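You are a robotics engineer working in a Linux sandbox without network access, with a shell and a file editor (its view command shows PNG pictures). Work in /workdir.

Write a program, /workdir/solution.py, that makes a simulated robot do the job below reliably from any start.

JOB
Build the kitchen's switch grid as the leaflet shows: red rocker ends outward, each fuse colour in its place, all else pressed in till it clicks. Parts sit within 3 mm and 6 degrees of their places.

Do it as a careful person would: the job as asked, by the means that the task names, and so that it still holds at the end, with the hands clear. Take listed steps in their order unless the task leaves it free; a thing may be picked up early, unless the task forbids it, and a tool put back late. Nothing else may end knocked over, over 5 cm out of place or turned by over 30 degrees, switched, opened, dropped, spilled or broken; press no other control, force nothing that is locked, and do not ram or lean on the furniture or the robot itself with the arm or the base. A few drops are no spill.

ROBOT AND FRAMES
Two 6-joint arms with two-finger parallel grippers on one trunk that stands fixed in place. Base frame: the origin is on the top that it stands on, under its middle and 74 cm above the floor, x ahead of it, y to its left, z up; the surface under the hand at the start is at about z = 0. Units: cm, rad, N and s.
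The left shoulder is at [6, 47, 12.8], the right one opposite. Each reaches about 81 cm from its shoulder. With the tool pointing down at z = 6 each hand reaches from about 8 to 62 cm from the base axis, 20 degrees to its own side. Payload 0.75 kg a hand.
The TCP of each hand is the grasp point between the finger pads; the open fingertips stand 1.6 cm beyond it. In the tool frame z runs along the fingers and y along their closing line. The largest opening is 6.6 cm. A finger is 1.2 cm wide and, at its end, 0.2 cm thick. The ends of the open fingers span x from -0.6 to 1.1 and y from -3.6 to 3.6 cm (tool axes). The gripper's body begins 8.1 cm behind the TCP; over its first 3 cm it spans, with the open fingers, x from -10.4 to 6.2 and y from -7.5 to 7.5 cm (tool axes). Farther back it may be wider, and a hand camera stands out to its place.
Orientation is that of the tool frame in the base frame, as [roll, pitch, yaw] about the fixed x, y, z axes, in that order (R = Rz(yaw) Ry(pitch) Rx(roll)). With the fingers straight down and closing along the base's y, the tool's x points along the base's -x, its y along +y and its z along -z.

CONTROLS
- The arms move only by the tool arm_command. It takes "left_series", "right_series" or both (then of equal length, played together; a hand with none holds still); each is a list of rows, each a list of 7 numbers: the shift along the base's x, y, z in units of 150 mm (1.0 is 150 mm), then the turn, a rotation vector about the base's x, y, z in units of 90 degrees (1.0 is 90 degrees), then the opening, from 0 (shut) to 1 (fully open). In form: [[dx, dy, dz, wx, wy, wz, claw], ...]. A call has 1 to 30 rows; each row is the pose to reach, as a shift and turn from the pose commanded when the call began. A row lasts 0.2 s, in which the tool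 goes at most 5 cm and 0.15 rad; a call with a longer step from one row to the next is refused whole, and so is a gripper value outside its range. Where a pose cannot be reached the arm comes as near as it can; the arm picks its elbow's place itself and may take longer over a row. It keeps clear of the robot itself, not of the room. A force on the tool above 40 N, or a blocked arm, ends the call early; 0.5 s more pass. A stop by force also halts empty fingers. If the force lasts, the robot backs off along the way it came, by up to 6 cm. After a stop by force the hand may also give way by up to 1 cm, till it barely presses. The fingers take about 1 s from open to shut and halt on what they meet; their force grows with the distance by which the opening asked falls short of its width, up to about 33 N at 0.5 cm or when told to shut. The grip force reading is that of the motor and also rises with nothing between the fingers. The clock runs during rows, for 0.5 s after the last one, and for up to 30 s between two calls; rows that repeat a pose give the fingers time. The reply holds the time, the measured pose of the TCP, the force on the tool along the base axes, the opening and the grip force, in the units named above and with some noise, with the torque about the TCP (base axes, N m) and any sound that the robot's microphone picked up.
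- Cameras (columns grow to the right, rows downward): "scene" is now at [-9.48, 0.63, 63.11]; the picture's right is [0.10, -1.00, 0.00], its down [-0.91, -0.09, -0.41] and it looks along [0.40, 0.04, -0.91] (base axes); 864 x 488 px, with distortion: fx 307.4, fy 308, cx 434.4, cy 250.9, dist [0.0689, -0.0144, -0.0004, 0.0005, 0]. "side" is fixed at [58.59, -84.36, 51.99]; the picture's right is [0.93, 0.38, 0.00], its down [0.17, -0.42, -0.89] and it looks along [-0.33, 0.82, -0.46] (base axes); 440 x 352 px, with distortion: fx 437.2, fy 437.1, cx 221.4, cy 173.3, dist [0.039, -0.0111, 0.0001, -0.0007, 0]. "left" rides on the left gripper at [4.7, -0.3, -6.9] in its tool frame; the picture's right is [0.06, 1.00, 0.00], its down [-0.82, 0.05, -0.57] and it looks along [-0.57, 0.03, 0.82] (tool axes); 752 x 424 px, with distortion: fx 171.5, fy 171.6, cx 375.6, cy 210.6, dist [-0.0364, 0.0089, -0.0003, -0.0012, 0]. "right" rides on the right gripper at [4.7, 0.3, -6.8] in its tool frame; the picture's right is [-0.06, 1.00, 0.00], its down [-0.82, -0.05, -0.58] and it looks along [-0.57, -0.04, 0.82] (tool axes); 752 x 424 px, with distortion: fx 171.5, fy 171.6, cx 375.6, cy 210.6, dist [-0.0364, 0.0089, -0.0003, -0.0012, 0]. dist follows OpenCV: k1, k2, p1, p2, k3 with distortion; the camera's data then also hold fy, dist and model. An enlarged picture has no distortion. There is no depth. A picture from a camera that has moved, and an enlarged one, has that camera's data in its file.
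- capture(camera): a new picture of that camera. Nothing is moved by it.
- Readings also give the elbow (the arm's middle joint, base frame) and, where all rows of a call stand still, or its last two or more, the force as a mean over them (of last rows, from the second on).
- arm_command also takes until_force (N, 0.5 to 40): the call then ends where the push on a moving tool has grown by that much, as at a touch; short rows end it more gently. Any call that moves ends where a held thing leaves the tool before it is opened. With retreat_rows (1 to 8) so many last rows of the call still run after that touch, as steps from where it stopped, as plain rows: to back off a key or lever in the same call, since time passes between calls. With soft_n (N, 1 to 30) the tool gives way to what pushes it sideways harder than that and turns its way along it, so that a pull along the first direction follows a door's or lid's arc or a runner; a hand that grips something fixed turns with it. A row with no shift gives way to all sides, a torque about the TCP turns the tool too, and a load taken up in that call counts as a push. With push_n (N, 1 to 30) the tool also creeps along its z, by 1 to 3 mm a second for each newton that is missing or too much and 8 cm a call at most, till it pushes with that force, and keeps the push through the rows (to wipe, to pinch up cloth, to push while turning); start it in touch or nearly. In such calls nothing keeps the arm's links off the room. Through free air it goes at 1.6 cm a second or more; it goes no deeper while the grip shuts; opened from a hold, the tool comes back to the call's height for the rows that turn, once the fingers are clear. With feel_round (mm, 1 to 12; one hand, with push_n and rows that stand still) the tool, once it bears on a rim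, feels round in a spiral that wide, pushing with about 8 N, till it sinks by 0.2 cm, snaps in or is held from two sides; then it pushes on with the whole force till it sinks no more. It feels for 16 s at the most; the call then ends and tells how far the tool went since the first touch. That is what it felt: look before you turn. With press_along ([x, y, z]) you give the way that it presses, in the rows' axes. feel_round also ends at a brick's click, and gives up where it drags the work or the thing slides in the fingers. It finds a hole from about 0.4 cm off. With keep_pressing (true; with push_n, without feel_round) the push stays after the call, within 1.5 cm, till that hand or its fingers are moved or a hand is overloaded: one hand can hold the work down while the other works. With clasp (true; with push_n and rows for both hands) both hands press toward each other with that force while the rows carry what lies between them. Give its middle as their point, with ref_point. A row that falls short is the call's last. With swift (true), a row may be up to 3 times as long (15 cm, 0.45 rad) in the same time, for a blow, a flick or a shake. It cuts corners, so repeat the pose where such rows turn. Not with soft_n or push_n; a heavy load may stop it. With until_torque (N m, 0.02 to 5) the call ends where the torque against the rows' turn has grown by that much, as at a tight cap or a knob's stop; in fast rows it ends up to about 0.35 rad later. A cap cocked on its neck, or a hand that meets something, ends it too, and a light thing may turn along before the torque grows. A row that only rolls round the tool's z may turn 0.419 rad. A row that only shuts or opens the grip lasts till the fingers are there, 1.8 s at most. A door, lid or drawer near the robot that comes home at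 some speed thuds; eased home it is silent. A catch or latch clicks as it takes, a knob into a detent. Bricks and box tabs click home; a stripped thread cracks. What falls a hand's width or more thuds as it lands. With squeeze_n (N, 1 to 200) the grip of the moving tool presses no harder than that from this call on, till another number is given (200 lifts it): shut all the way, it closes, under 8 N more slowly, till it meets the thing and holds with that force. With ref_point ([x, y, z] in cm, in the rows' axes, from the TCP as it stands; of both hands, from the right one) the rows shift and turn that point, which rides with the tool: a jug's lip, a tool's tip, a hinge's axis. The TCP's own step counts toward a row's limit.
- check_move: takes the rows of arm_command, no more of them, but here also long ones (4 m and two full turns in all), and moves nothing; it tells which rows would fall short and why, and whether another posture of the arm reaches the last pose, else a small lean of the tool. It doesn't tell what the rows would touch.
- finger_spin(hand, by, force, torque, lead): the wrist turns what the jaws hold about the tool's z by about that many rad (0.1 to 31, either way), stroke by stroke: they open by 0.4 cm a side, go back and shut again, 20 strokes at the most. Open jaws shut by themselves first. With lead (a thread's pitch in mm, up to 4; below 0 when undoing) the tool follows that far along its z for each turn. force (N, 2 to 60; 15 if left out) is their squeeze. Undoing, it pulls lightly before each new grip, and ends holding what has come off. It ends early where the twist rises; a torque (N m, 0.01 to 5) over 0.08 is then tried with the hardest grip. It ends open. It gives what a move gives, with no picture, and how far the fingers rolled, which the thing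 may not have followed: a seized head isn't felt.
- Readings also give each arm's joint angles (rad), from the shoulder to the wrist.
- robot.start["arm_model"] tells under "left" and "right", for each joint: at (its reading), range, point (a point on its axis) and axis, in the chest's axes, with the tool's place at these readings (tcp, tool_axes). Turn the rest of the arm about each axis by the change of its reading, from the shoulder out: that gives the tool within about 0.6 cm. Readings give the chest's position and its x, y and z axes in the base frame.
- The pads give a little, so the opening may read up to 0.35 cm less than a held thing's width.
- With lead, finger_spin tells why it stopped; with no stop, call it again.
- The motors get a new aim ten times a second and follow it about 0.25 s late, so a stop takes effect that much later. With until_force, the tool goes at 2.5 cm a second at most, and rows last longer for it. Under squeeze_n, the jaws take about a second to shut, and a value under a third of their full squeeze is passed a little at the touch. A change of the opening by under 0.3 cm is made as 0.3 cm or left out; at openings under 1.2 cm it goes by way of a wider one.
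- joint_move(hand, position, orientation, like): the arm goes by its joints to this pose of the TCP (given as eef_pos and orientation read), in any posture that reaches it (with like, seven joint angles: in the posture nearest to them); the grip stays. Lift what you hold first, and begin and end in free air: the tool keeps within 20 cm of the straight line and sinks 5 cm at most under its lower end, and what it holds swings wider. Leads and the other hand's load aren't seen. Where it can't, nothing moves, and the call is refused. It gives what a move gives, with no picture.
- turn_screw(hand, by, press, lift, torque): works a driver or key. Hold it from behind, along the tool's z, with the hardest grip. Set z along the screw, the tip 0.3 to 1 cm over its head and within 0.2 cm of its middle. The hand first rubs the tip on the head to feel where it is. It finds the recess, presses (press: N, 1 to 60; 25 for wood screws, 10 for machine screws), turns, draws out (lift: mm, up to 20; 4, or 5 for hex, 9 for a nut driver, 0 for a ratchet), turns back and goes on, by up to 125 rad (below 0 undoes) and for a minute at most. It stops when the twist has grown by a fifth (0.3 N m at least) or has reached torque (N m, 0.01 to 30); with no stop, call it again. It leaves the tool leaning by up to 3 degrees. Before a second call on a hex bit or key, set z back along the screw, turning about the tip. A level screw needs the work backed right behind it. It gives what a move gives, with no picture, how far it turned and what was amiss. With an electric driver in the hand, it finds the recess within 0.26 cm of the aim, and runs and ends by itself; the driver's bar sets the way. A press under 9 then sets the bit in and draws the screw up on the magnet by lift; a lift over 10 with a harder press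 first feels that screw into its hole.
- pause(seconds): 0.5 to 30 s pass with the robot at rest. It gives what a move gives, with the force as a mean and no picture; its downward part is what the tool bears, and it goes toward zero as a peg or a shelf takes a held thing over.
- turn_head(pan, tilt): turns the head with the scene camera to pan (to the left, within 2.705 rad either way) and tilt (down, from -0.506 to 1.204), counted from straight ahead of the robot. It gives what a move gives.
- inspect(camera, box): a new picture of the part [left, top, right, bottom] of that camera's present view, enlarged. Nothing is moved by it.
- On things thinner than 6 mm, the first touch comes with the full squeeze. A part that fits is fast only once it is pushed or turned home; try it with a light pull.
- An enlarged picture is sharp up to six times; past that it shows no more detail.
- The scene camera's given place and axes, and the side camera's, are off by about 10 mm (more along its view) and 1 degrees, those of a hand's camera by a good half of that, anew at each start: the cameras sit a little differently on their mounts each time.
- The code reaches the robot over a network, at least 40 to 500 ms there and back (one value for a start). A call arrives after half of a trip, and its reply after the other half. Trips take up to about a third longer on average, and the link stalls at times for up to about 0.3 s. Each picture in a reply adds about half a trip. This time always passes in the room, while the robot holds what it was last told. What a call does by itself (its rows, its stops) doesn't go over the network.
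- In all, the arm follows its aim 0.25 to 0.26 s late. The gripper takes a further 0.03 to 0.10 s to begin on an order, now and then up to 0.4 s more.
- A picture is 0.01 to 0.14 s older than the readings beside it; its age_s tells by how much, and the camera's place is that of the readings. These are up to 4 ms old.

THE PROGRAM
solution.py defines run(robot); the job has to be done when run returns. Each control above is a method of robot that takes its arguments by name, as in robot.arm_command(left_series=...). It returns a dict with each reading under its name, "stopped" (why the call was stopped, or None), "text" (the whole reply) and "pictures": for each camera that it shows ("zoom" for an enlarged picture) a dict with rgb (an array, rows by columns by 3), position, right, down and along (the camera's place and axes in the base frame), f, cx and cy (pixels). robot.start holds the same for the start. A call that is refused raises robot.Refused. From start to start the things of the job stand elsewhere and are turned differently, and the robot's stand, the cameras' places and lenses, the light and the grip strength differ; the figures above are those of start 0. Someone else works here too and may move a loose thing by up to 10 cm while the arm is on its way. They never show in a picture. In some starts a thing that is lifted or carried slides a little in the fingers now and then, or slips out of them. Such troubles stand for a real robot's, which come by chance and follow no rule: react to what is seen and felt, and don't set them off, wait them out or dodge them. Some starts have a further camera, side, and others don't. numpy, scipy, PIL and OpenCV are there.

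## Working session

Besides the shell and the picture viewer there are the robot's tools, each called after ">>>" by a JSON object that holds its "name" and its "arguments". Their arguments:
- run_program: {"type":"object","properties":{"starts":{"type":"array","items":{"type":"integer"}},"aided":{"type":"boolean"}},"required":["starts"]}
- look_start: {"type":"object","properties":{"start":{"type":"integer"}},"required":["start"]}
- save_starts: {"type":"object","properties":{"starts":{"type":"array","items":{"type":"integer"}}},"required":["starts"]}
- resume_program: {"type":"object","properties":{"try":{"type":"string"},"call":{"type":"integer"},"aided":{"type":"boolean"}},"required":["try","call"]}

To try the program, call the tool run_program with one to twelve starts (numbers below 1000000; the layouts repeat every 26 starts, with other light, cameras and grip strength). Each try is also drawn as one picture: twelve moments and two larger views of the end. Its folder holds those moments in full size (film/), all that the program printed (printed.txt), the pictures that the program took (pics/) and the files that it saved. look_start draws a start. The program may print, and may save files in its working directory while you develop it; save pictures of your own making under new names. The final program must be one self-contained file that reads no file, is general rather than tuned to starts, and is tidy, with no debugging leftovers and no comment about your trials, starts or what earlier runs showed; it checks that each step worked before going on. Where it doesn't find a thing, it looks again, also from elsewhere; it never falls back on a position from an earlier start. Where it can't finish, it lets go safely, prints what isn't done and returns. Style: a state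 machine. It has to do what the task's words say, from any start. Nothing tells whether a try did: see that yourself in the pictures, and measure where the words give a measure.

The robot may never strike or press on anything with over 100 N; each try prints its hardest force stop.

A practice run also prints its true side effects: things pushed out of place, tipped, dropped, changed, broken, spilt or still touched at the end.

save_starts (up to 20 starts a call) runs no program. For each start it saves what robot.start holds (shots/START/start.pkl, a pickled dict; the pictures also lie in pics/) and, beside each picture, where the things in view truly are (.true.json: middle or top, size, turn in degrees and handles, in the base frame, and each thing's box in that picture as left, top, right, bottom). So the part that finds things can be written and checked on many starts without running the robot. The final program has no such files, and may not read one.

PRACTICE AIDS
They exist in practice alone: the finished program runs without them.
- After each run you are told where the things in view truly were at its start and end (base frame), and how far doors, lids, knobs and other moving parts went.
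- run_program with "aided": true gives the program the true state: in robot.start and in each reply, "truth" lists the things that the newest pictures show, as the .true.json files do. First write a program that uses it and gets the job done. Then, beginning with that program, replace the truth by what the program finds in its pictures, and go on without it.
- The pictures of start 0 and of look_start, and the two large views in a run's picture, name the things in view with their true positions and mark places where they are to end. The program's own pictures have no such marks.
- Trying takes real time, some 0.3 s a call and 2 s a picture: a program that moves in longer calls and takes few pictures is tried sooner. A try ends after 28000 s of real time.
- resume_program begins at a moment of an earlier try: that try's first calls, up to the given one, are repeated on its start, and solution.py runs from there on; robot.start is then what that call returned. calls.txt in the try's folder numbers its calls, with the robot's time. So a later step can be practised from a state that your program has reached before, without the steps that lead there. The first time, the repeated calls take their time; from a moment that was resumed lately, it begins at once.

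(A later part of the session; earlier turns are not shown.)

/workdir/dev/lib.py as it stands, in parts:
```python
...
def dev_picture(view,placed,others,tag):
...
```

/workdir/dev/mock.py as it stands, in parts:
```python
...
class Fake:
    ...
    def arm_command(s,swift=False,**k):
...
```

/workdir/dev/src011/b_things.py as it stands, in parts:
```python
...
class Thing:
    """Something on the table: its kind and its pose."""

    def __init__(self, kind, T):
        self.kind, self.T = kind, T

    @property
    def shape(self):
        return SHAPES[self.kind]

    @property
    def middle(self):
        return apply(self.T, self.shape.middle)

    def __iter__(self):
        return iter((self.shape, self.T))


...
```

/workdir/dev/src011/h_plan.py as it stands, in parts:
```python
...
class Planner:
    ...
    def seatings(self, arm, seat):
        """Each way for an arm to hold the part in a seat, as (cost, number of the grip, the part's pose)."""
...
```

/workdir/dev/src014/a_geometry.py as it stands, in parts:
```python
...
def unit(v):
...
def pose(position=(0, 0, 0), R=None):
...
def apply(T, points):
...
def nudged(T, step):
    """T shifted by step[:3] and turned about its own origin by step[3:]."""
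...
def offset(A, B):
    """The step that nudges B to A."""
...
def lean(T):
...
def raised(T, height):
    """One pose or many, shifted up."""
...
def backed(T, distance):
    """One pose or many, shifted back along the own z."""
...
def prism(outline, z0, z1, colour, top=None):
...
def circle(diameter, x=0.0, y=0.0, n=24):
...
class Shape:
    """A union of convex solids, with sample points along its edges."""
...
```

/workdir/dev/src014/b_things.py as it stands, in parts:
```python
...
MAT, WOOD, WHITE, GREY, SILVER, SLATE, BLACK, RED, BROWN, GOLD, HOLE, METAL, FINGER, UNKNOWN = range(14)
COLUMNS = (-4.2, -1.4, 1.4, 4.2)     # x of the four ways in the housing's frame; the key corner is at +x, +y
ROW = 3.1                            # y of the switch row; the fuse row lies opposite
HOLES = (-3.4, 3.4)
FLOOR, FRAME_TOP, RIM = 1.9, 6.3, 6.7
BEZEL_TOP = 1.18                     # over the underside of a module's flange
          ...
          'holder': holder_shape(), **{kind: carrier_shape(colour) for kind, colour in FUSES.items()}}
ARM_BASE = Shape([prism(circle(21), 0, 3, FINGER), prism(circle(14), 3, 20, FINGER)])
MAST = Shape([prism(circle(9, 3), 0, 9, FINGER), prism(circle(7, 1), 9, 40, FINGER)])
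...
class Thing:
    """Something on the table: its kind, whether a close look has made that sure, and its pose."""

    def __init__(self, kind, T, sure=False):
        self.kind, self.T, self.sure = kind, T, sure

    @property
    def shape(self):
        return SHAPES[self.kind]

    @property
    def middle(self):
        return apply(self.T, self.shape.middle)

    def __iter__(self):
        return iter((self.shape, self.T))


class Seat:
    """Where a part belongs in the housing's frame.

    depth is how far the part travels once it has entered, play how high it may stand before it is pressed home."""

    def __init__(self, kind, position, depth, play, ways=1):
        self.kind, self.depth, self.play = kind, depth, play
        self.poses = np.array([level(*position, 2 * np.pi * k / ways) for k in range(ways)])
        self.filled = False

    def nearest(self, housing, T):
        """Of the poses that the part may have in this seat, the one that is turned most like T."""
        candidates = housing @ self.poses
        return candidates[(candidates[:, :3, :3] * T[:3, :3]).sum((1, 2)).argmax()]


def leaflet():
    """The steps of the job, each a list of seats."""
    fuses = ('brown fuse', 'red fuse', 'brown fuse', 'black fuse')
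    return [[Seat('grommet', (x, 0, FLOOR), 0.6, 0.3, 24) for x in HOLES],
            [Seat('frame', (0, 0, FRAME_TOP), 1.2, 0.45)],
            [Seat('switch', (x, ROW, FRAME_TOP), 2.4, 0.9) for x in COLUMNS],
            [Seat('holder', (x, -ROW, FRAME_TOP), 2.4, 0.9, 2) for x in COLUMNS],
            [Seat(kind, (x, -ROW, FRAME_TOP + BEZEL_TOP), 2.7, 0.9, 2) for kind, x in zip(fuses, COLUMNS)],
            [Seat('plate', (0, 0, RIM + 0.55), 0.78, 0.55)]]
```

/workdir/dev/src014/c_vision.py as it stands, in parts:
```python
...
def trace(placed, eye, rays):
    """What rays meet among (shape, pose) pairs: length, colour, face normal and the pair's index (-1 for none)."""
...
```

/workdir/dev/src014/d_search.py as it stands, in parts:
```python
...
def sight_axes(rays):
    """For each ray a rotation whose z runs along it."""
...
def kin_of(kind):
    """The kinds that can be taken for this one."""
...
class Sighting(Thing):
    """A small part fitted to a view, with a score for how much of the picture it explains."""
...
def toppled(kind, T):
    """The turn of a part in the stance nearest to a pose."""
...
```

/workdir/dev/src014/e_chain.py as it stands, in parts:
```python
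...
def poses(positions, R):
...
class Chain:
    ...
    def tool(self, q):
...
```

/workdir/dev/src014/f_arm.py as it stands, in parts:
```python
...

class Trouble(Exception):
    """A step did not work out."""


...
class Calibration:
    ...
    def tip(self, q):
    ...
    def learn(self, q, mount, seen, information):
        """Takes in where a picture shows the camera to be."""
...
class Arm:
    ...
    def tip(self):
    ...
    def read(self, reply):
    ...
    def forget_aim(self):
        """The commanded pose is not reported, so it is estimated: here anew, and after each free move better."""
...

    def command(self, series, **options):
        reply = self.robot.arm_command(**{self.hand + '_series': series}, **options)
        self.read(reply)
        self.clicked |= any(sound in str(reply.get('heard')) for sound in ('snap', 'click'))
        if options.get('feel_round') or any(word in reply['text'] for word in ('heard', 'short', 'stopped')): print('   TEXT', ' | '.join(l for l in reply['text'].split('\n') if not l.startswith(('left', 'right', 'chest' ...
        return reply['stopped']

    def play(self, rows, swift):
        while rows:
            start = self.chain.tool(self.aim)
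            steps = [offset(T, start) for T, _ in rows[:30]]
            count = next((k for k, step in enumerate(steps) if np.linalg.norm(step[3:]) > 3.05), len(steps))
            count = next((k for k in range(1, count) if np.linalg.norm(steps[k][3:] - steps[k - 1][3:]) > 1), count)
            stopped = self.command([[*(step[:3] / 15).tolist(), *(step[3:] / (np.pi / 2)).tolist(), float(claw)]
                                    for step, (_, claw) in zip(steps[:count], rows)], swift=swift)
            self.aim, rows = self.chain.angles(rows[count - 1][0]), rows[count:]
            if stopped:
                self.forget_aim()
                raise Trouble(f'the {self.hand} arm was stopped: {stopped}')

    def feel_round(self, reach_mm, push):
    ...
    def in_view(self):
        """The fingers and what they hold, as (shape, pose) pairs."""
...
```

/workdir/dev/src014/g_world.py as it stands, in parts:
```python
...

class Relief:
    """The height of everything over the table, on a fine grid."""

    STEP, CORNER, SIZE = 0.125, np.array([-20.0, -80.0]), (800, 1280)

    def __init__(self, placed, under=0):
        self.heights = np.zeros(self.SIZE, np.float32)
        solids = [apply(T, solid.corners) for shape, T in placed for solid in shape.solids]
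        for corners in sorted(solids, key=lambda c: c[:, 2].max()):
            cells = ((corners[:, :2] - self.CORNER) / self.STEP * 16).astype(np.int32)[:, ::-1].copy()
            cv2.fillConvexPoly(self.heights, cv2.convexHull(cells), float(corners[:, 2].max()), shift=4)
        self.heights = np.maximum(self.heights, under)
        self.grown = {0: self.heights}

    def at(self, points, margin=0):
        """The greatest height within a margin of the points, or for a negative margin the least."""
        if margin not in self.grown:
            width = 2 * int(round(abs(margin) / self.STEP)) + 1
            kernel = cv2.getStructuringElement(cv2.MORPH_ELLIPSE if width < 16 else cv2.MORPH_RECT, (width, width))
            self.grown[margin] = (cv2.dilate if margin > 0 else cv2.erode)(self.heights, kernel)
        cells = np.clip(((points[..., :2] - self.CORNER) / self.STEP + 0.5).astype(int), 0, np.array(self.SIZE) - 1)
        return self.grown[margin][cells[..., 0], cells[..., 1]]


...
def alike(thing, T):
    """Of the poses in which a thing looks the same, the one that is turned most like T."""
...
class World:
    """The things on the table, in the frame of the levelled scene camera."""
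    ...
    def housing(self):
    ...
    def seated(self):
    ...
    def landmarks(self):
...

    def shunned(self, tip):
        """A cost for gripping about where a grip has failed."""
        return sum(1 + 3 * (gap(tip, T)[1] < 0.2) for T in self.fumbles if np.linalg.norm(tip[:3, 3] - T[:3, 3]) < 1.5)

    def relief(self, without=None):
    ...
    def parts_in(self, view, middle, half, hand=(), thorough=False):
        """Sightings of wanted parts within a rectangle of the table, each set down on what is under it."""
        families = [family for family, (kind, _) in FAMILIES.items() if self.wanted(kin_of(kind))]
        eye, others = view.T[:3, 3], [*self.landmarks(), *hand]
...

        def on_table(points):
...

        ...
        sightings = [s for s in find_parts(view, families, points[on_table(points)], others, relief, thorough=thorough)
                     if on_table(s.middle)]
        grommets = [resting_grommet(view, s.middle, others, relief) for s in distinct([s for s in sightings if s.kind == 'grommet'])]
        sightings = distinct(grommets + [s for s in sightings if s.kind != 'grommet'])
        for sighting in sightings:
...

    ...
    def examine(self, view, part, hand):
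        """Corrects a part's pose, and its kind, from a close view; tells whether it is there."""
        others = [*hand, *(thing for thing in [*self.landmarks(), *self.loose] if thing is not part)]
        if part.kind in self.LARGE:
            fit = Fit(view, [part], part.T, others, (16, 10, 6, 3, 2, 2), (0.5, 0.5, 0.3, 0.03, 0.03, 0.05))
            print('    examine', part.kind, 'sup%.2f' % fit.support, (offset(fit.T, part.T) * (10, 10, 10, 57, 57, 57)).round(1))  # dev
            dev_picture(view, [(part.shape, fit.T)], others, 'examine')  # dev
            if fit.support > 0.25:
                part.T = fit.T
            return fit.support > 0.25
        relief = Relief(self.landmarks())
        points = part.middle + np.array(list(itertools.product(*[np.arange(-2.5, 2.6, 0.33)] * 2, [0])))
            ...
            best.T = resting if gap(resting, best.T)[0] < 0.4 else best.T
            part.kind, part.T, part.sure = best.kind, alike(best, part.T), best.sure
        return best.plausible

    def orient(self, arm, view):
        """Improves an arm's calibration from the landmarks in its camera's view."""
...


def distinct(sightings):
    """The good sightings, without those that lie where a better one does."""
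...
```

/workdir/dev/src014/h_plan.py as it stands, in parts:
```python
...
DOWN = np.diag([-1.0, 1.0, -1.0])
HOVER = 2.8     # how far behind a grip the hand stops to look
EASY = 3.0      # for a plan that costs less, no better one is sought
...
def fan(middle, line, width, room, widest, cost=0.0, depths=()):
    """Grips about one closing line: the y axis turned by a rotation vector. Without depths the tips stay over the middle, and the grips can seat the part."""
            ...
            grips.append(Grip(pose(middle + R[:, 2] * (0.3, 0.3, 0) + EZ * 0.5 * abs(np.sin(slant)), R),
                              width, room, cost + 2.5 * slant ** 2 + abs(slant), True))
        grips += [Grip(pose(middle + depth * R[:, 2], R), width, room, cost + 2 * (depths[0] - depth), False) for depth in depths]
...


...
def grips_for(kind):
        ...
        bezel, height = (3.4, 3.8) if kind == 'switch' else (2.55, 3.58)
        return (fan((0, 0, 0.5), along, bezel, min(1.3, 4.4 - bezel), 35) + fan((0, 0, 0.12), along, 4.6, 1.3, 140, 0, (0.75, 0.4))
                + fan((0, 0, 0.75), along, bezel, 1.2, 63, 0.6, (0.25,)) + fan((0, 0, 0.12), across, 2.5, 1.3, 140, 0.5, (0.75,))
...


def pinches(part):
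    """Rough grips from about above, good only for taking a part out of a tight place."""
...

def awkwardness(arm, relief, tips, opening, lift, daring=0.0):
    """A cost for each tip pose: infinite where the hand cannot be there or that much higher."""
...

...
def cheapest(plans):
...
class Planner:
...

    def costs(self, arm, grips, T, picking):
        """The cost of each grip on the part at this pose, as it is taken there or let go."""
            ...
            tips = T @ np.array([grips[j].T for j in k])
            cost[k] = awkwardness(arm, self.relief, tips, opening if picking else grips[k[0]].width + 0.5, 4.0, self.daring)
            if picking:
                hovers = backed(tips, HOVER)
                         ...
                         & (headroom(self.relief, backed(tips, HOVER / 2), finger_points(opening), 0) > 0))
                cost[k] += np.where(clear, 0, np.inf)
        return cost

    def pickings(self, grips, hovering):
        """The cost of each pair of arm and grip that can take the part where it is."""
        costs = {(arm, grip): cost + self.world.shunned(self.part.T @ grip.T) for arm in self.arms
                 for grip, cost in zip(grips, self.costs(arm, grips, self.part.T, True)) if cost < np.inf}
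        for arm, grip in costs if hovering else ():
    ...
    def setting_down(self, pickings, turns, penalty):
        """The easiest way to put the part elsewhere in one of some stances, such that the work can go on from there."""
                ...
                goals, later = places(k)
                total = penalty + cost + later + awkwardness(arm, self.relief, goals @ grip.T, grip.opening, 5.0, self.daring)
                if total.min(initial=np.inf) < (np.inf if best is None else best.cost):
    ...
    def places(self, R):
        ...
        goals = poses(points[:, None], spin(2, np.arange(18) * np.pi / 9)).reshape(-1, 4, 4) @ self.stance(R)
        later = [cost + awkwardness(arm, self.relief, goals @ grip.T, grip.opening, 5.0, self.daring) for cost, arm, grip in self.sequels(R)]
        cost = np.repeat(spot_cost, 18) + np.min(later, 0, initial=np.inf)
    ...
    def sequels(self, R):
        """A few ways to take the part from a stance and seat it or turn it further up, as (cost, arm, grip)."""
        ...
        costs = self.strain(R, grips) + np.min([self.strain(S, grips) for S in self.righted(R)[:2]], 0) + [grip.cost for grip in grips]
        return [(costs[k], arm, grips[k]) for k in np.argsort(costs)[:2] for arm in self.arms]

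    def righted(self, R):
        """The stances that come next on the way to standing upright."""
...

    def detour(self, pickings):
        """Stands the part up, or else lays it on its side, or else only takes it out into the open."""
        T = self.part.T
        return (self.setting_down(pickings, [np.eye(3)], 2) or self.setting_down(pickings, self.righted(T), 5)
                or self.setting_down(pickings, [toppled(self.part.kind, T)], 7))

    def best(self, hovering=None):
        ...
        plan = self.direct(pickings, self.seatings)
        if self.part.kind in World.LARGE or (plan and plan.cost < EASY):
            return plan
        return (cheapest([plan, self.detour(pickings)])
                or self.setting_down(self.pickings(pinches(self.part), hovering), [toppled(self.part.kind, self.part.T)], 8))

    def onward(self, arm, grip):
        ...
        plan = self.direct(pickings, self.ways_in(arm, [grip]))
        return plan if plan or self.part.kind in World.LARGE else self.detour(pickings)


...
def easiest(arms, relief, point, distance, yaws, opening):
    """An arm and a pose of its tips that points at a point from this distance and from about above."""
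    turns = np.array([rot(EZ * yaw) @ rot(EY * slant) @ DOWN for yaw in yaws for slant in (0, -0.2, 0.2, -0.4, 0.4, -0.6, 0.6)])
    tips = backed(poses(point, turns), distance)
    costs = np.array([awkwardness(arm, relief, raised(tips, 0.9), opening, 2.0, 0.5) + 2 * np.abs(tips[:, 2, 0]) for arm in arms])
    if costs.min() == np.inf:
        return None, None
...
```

View /workdir/v/a.png

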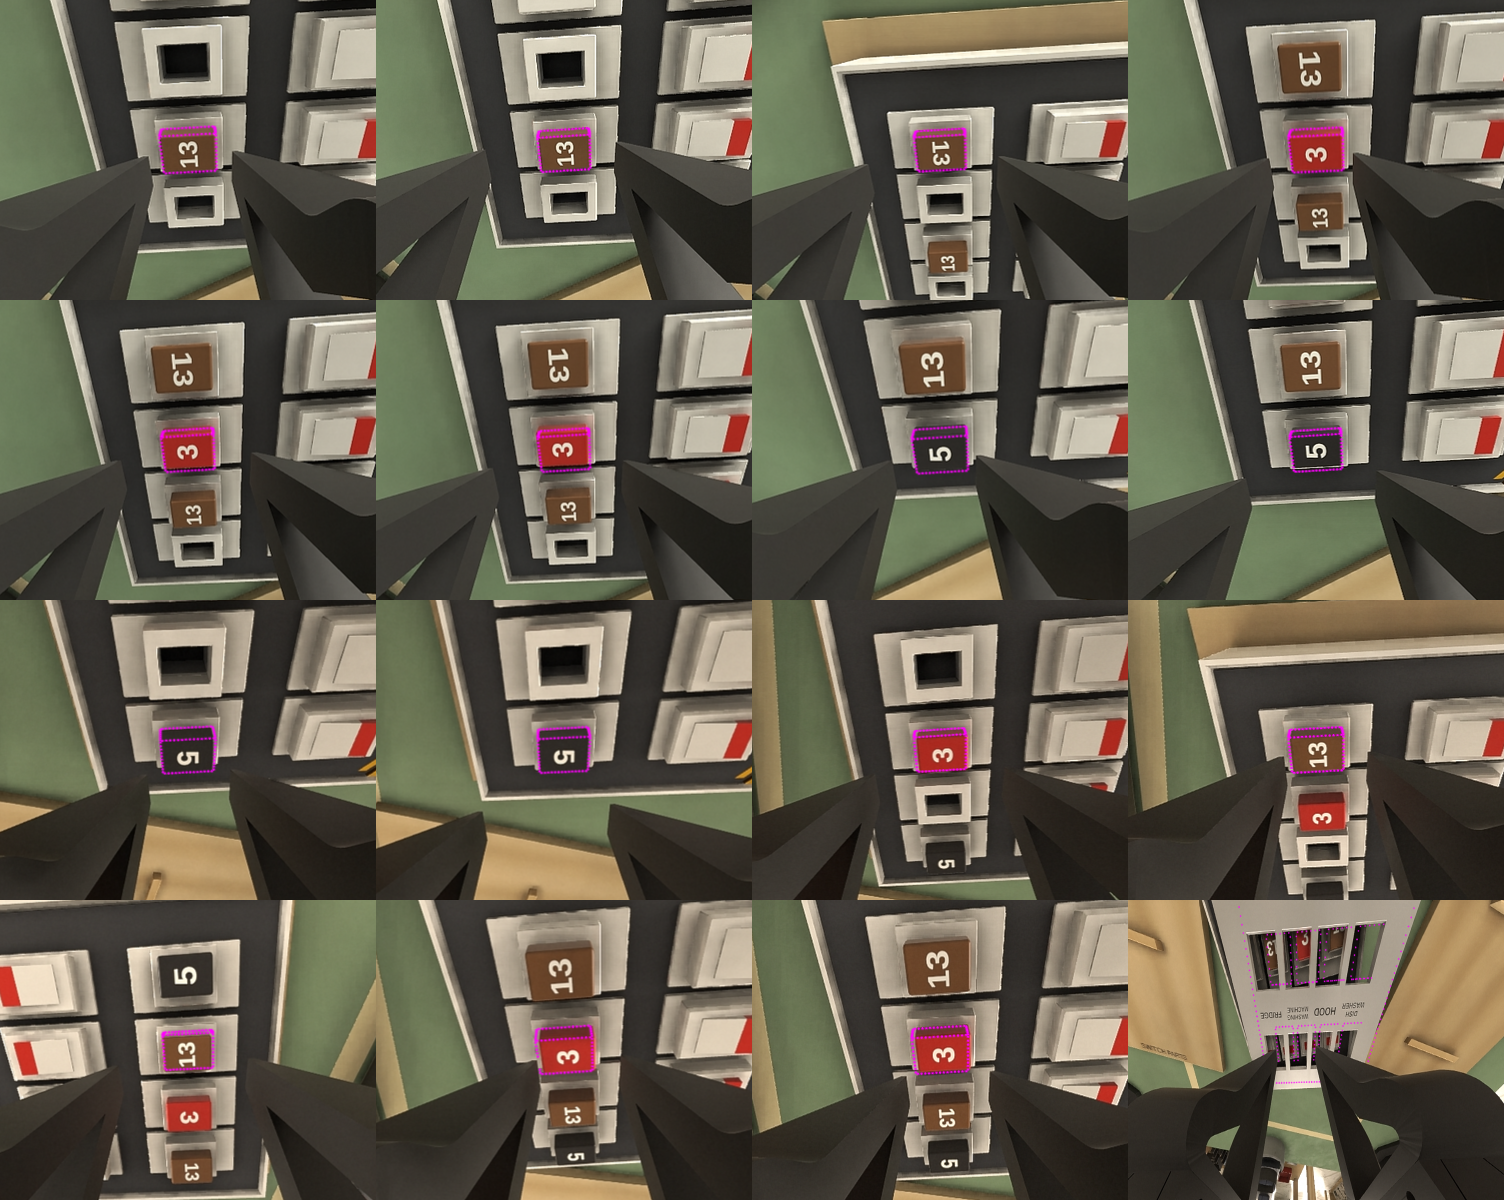

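```bash
cd /workdir; python - <<'EOF'
def edit(path,*pairs):
    s=open(path).read()
    for a,b in pairs:
        assert s.count(a)==1,(path,s.count(a),a)
        s=s.replace(a,b)
    open(path,'w').write(s)

edit('src/b_things.py',
("ARM_BASE = Shape([prism(circle(21), 0, 3, FINGER), prism(circle(14), 3, 20, FINGER)])","ARM_BASE = Shape([prism(circle(23), 0, 6, FINGER), prism(circle(19.5), 6, 18, FINGER)])"),
('''    """Something on the table: its kind, whether a close look has made that sure, and its pose."""

    def __init__(self, kind, T, sure=False):
        self.kind, self.T, self.sure = kind, T, sure
''','''    """Something on the table: its kind and its pose.

    sure tells whether a close look has shown the kind, measured whether one from above has shown the pose."""

    def __init__(self, kind, T, sure=False):
        self.kind, self.T, self.sure, self.measured = kind, T, sure, False
'''),
('''    depth is how far the part travels once it has entered, play how high it may stand before it is pressed home."""

    def __init__(self, kind, position, depth, play, ways=1):
        self.kind, self.depth, self.play = kind, depth, play
''','''    depth is how far the part travels once it has entered, play how high it may stand before it is pressed home,
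    and stages are the heights at which it is lined up on its way down."""

    def __init__(self, kind, position, depth, play, stages, ways=1):
        self.kind, self.depth, self.play, self.stages = kind, depth, play, (*stages, depth + 0.35)
'''),
('''    return [[Seat('grommet', (x, 0, FLOOR), 0.6, 0.3, 24) for x in HOLES],
            [Seat('frame', (0, 0, FRAME_TOP), 1.2, 0.45)],
            [Seat('switch', (x, ROW, FRAME_TOP), 2.4, 0.9) for x in COLUMNS],
            [Seat('holder', (x, -ROW, FRAME_TOP), 2.4, 0.9, 2) for x in COLUMNS],
            [Seat(kind, (x, -ROW, FRAME_TOP + BEZEL_TOP), 2.7, 0.9, 2) for kind, x in zip(fuses, COLUMNS)],
            [Seat('plate', (0, 0, RIM + 0.55), 0.78, 0.55)]]''',
'''    return [[Seat('grommet', (x, 0, FLOOR), 0.6, 0.35, (6.2,), 24) for x in HOLES],
            [Seat('frame', (0, 0, FRAME_TOP), 1.2, 0.45, (3.4,))],
            [Seat('switch', (x, ROW, FRAME_TOP), 2.4, 0.9, (4.4,)) for x in COLUMNS],
            [Seat('holder', (x, -ROW, FRAME_TOP), 2.4, 0.9, (4.4,), 2) for x in COLUMNS],
            [Seat(kind, (x, -ROW, FRAME_TOP + BEZEL_TOP), 2.7, 0.45, (4.4,), 2) for kind, x in zip(fuses, COLUMNS)],
            [Seat('plate', (0, 0, RIM + 0.55), 0.78, 0.6, (3.9, 2.3))]]'''))

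edit('src/f_arm.py',
('''    def command(self, series, **options):
        reply = self.robot.arm_command(**{self.hand + '_series': series}, **options)
        self.read(reply)
        self.clicked |= any(sound in str(reply.get('heard')) for sound in ('snap', 'click'))
''','''    def command(self, series, **options):
        """Plays rows, listens for a part that clicks in or pops out, and tells what hindered the move, if anything."""
        reply = self.robot.arm_command(**{self.hand + '_series': series}, **options)
        self.read(reply)
        sounds = str(reply.get('heard'))
        self.clicked = (self.clicked or 'snap' in sounds or 'click' in sounds) and 'pop' not in sounds
'''),
("        return reply['stopped']\n","        return reply['stopped'] or (SHORT if SHORT in reply['text'] else None)\n"),
('''            stopped = self.command([[''','''            hindrance = self.command([['''),
('''            if stopped:
                self.forget_aim()
                raise Trouble(f'the {self.hand} arm was stopped: {stopped}')
''','''            if hindrance and (hindrance != SHORT or gap(self.chain.tool(self.q), self.chain.tool(self.aim))[0] > 2.0):
                self.forget_aim()
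                raise Trouble(f'the {self.hand} arm was hindered: {hindrance}')
            if hindrance:
                self.aim_variance += 0.02 ** 2
'''),
('''class Trouble(Exception):''','''SHORT = 'out of reach'


class Trouble(Exception):'''))

edit('src/g_world.py',
('''    def shunned(self, tip):
        """A cost for gripping about where a grip has failed."""
        return sum(1 + 3 * (gap(tip, T)[1] < 0.2) for T in self.fumbles if np.linalg.norm(tip[:3, 3] - T[:3, 3]) < 1.5)
''','''    def on_housing(self, part):
        return np.abs(apply(inv(self.housing.T), part.middle)[:2]).max() < 7.5

    def shunned(self, tips):
        """For each tip pose a cost for being like one in which a move or a grip has failed."""
        cost = np.zeros(len(tips))
        for T in self.fumbles:
            near = np.linalg.norm(tips[:, :3, 3] - T[:3, 3], axis=1) < 3.5
            cost += near * np.maximum((tips[:, :3, :3] * T[:3, :3]).sum((1, 2)) - 2.85, 0) * 20
        return cost
'''),
('''                     if on_table(s.middle)]
''','''                     if on_table(s.middle) and not any(coincide(s, part) for part in self.seated())]
'''),
('''        others = [*hand, *(thing for thing in [*self.landmarks(), *self.loose] if thing is not part)]
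        if part.kind in self.LARGE:
            fit = Fit(view, [part], part.T, others, (16, 10, 6, 3, 2, 2), (0.5, 0.5, 0.3, 0.03, 0.03, 0.05))
            print('    examine', part.kind, 'sup%.2f' % fit.support, (offset(fit.T, part.T) * (10, 10, 10, 57, 57, 57)).round(1))  # dev
            dev_picture(view, [(part.shape, fit.T)], others, 'examine')  # dev
            if fit.support > 0.25:
                part.T = fit.T
            return fit.support > 0.25
        relief''','''        others = [*hand, *(thing for thing in [*self.landmarks(), *self.loose] if thing is not part)]
        if part.kind in self.LARGE:
            return examine_large(view, part, others)
        if part.measured and unit(view.T[:3, 3] - part.middle)[2] < STEEP:
            return glance(view, part, others)
        relief'''),
('''            part.kind, part.T, part.sure = best.kind, alike(best, part.T), best.sure
''','''            part.kind, part.T, part.sure, part.measured = best.kind, alike(best, part.T), best.sure, True
'''))
s=open('src/g_world.py').read()
a=s.index("    def orient(self, arm, view):"); b=s.index("def distinct(sightings):")
s=s[:a]+'''    def orient(self, arm, view, things, play=np.zeros((6, 6))):
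        """Improves an arm's calibration from some things in its camera's view, which may be off by a common nudge.

        play is that nudge's covariance. Returns the motion to where the things are seen, or None if they are not."""
        told = view.T = arm.calibration.tip(view.q) @ arm.mount
        carry = np.block([[np.eye(3), np.cross(np.eye(3), told[:3, 3] - self.housing.middle).T], [np.zeros((3, 3)), np.eye(3)]])
        play = carry @ play @ carry.T
        doubt = arm.calibration.doubt(view.q, told[:3, 3]) + np.diag([0.05, 0.05, 0.05, 0.002, 0.002, 0.002]) ** 2
        blur, wide = (view.f * (np.trace(C[3:, 3:]) ** 0.5 + np.trace(C[:3, :3]) ** 0.5 / told[2, 3]) for C in (doubt, doubt + play))
        others = [*self.loose, *(thing for thing in self.landmarks() if not any(thing.kind == own.kind for own in things))]
        prior, chance, best = np.linalg.inv(9 * doubt + play), np.random.default_rng(0), None
        for attempt in range(16 if blur > 24 else 6 if play.any() else 3):
            view.T = nudged(told, chance.multivariate_normal(np.zeros(6), doubt + play) * (attempt > 0))
            hand = [(shape, view.T @ inv(arm.tip @ arm.mount) @ T) for shape, T in arm.in_view()]
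            reach = int(np.clip(wide if attempt else blur, 7, 24))
            fit = Fit(view, things, view.T, others + hand, (reach, reach * 2 // 3, reach // 3 + 2, 3, 2, 2), prior, 500)
            if best is None or fit.support > best[0].support:
                best = fit, view.T @ inv(fit.T) @ view.T
            if fit.support > 0.4 or (fit.count < 25 and blur < 24):
                break
        fit, seen = best
        print('    orient', arm.hand, 'housing' if play.any() else '', 'blur %d tries %d sup %.2f n %d' % (blur, attempt, fit.support, fit.count), (offset(seen, told) * (10, 10, 10, 1e3, 1e3, 1e3)).round(1))  # dev
        view.T = told
        if fit.support < 0.25 or fit.count < (40 if play.any() else 80):
            return None
        arm.calibration.learn(view.q, arm.mount, seen, np.linalg.solve(np.eye(6) + fit.information @ play, fit.information))
        view.T = arm.calibration.tip(view.q) @ arm.mount
        return view.T @ inv(nudged(told, np.linalg.solve(fit.information + prior, fit.information @ offset(seen, told))))


def examine_large(view, part, others):
    """Fits the frame or the plate, also one window further to each side, where it would look much the same."""
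    def fitted(T):
        return Fit(view, [(part.shape, T)], T, others, (16, 10, 6, 3, 2, 2), (0.5, 0.5, 0.3, 0.03, 0.03, 0.05))

    first = fitted(part.T)
    fits = [first, *(fitted(first.T @ pose(side * (COLUMNS[1] - COLUMNS[0]) * EX)) for side in (-1, 1))]
    fit = max(fits, key=lambda f: f.support)
    print('    examine', part.kind, 'sup', np.round([f.support for f in fits], 2), (offset(fit.T, part.T) * (10, 10, 10, 57, 57, 57)).round(1))  # dev
    dev_picture(view, [(part.shape, fit.T)], others, 'examine')  # dev
    if fit.support > 0.28:
        part.T = fit.T
    return fit.support > 0.28


def glance(view, part, others):
    """A flat view tells little of distance, so it only shifts a measured part across the line of sight."""
    axes = np.kron(np.eye(2), sight_axes(unit(part.middle - view.T[:3, 3])))
    sighting = Sighting(view, part.kind, part.T, others, 0.3, axes @ np.diag(np.power((0.15, 0.1, 0.02, 0.01, 0.01, 0.01), -2.0)) @ axes.T)
    print('    glance', part.kind, 'q%.2f sup%.2f' % (sighting.quality, sighting.fit.support), (offset(sighting.T, part.T) * (10, 10, 10, 57, 57, 57)).round(1))  # dev
    dev_picture(view, [sighting], others, 'glance')  # dev
    if sighting.plausible:
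        part.T = sighting.T
    return sighting.quality > 0.3


def coincide(sighting, part):
    """Tells whether a sighting is only that of a part which is in its seat."""
    aside = np.linalg.norm(np.cross(part.middle - sighting.middle, unit(part.middle - sighting.eye)))
    return sighting.kind in kin_of(part.kind) and aside < 1.0 and lean(sighting.T) < 0.5


'''+s[b:]
s=s.replace('''class Relief:
    """The height''','''STEEP = 0.64    # the sine of the least angle from which a part's pose is seen well


class Relief:
    """The height''')
open('src/g_world.py','w').write(s)

edit('src/h_plan.py',
("cost + 2.5 * slant ** 2 + abs(slant), True))","cost + 5 * slant ** 2 + 1.2 * abs(slant), True))"),
("fan((0, 0, 0.5), along, bezel, min(1.3, 4.4 - bezel), 35)","fan((0, 0, 0.56), along, bezel, min(1.3, 4.4 - bezel), 35)"),
('''def awkwardness(arm,''','''def steepness(tips, distance=HOVER):
    """The sine of the angle from which the hand's camera sees a point that lies this far ahead of the tips."""
    return tips[..., 2, :3] @ unit(np.array([4.35, 0, -8.5 - distance]))


def awkwardness(arm,'''),
('''            cost[k] = awkwardness(arm, self.relief, tips, opening if picking else grips[k[0]].width + 0.5, 4.0, self.daring)
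''','''            cost[k] = self.burden(arm, tips, opening if picking else grips[k[0]].width + 0.5, 4.0)
'''),
('''                cost[k] += np.where(clear, 0, np.inf)
''','''                cost[k] += np.where(clear, 2.5 * np.maximum(STEEP + 0.1 - steepness(tips), 0), np.inf)
'''),
('''    def costs(self, arm, grips, T, picking):''','''    def burden(self, arm, tips, opening, lift):
        return awkwardness(arm, self.relief, tips, opening, lift, self.daring) + self.world.shunned(tips)

    def costs(self, arm, grips, T, picking):'''),
('''        costs = {(arm, grip): cost + self.world.shunned(self.part.T @ grip.T) for arm in self.arms
''','''        costs = {(arm, grip): cost for arm in self.arms
'''),
("total = penalty + cost + later + awkwardness(arm, self.relief, goals @ grip.T, grip.opening, 5.0, self.daring)","total = penalty + cost + later + self.burden(arm, goals @ grip.T, grip.opening, 5.0)"),
("later = [cost + awkwardness(arm, self.relief, goals @ grip.T, grip.opening, 5.0, self.daring) for cost, arm, grip in self.sequels(R)]","later = [cost + self.burden(arm, goals @ grip.T, grip.opening, 5.0) for cost, arm, grip in self.sequels(R)]"),
('''        return [(costs[k], arm, grips[k]) for k in np.argsort(costs)[:2] for arm in self.arms]
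''','''        return [(costs[k] + way.cost, arm, grips[k]) for way in self.seatings[:1] for k in np.argsort(costs)[:2] for arm in self.arms]
'''),
('''    def detour(self, pickings):
        """Stands the part up, or else lays it on its side, or else only takes it out into the open."""
        T = self.part.T
        return (self.setting_down(pickings, [np.eye(3)], 2) or self.setting_down(pickings, self.righted(T), 5)
                or self.setting_down(pickings, [toppled(self.part.kind, T)], 7))
''','''    def detour(self, pickings, plan):
        """Where that is easier than the plan, stands the part up, lays it on its side or only takes it out into the open."""
        T = self.part.T
        for turns, penalty in (([np.eye(3)], 2), (self.righted(T), 6), ([toppled(self.part.kind, T)], 9)):
            if not plan or plan.cost > penalty + 1:
                plan = cheapest([plan, self.setting_down(pickings, turns, penalty)])
        return plan
'''),
('''        if self.part.kind in World.LARGE or (plan and plan.cost < EASY):
            return plan
        return (cheapest([plan, self.detour(pickings)])
                or self.setting_down(self.pickings(pinches(self.part), hovering), [toppled(self.part.kind, self.part.T)], 8))
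''','''        if self.part.kind in World.LARGE:
            return plan
        plan = self.detour(pickings, plan)
        if not plan or plan.cost > 13:
            pinchings = self.pickings(pinches(self.part), hovering)
            plan = cheapest([plan, self.setting_down(pinchings, [toppled(self.part.kind, self.part.T)], 11)])
        return plan
'''),
("else self.detour(pickings)\n","else self.detour(pickings, None)\n"),
('''    """An arm and a pose of its tips that points at a point from this distance and from about above."""
    turns = np.array([rot(EZ * yaw) @ rot(EY * slant) @ DOWN for yaw in yaws for slant in (0, -0.2, 0.2, -0.4, 0.4, -0.6, 0.6)])
    tips = backed(poses(point, turns), distance)
    costs = np.array([awkwardness(arm, relief, raised(tips, 0.9), opening, 2.0, 0.5) + 2 * np.abs(tips[:, 2, 0]) for arm in arms])
''','''    """An arm and a pose of its tips that points at a point from this distance and from about above; the first yaws are liked best."""
    turns = np.array([rot(EZ * yaw) @ rot(EY * slant) @ DOWN for yaw in yaws for slant in (0, -0.2, 0.2, -0.4, 0.4, -0.6, 0.6)])
    tips = backed(poses(point, turns), distance)
    liking = 2 * np.abs(tips[:, 2, 0]) + 8 * np.maximum(STEEP + 0.15 - steepness(tips, distance), 0) + 0.02 * np.arange(len(tips))
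    costs = np.array([awkwardness(arm, relief, raised(tips, 0.9), opening, 2.0, 0.5) + liking for arm in arms])
'''))
EOF
grep -h "TEXT" runs/014_*/printed.txt | grep -v "snap" | cut -c1-260 | sort | uniq -c | sort -rn | head -30
```

```text
     37    TEXT stops so far: 1
     34    TEXT stops so far: 5, the hardest at 43 N
     19    TEXT stops so far: 3
     19    TEXT stops so far: 2
     17    TEXT 
     10    TEXT stops so far: 4
      2    TEXT stopped in row 9 (left hand): the held thing left the tool; the commanded pose is now the measured one
      1    TEXT the right tool went since the first touch: [0.16, 0.05, -0.17] | stopped in row 2 (right hand): it sank and bears again, or is held from two sides; the commanded pose is now the measured one
      1    TEXT the right tool went since the first touch: [0.02, -0.31, -1.38] | stopped in row 2 (right hand): it sank and bears again, or is held from two sides; the commanded pose is now the measured one
      1    TEXT the right tool went since the first touch: [-0.55, 0.08, -0.11] | stops so far: 7, the hardest at 43 N
      1    TEXT the right tool went since the first touch: [-0.29, -0.31, -0.06]
      1    TEXT the right tool went since the first touch: [-0.11, -0.06, -0.11] | stops so far: 3, the hardest at 42 N
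      1    TEXT the left tool went since the first touch: [-0.39, 0.2, -0.48]
      1    TEXT the left tool went since the first touch: [-0.06, 0.49, -0.49]
      1    TEXT stops so far: 7, the hardest at 43 N | stopped in row 1 (right hand): the force on the tool passed its limit at 42 N (the readings are from after the stop); the commanded pose is now the measured one
      1    TEXT stops so far: 6, the hardest at 43 N | stopped in row 1 (right hand): the force on the tool passed its limit at 40 N (the readings are from after the stop); the commanded pose is now the measured one
      1    TEXT stops so far: 5, the hardest at 43 N | stopped in row 1 (right hand): the force on the tool passed its limit at 42 N (the readings are from after the stop); the commanded pose is now the measured one
      1    TEXT stops so far: 4, the hardest at 43 N | stopped in row 1 (right hand): the force on the tool passed its limit at 41 N (the readings are from after the stop); the commanded pose is now the measured one
      1    TEXT stops so far: 4 | stopped in row 3 (left hand): the arm was blocked (arm near the robot's body); the commanded pose is now the measured one
      1    TEXT stops so far: 3, the hardest at 43 N | stopped in row 1 (left hand): the force on the tool passed its limit at 40 N (the readings are from after the stop); the commanded pose is now the measured one
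      1    TEXT stops so far: 3, the hardest at 42 N | stopped in row 1 (right hand): the force on the tool passed its limit at 40 N (the readings are from after the stop); the commanded pose is now the measured one
      1    TEXT stops so far: 3 | stopped in row 3 (left hand): the arm was blocked (arm near the robot's body); the commanded pose is now the measured one
      1    TEXT stops so far: 2, the hardest at 43 N | stopped in row 1 (left hand): the force on the tool passed its limit at 40 N (the readings are from after the stop); the commanded pose is now the measured one
      1    TEXT stops so far: 2, the hardest at 42 N | stopped in row 2 (right hand): the force on the tool passed its limit at 40 N (the readings are from after the stop); the commanded pose is now the measured one
      1    TEXT stops so far: 2, the hardest at 42 N | stopped in row 1 (right hand): the force on the tool passed its limit at 40 N (the readings are from after the stop); the commanded pose is now the measured one
      1    TEXT stops so far: 2 | stopped in row 3 (left hand): the arm was blocked (arm near the robot's body); the commanded pose is now the measured one
      1    TEXT stops so far: 1, the hardest at 43 N | stopped in row 1 (left hand): the force on the tool passed its limit at 43 N (the readings are from after the stop); the commanded pose is now the measured one
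      1    TEXT stops so far: 1, the hardest at 42 N | stopped in row 2 (right hand): the force on the tool passed its limit at 42 N (the readings are from after the stop); the commanded pose is now the measured one
      1    TEXT stops so far: 1, the hardest at 42 N | stopped in row 1 (right hand): the force on the tool passed its limit at 42 N (the readings are from after the stop); the commanded pose is now the measured one
      1    TEXT stops so far: 1 | stopped in row 8 (left hand): the arm was blocked (arm near the robot's body); the commanded pose is now the measured one
```

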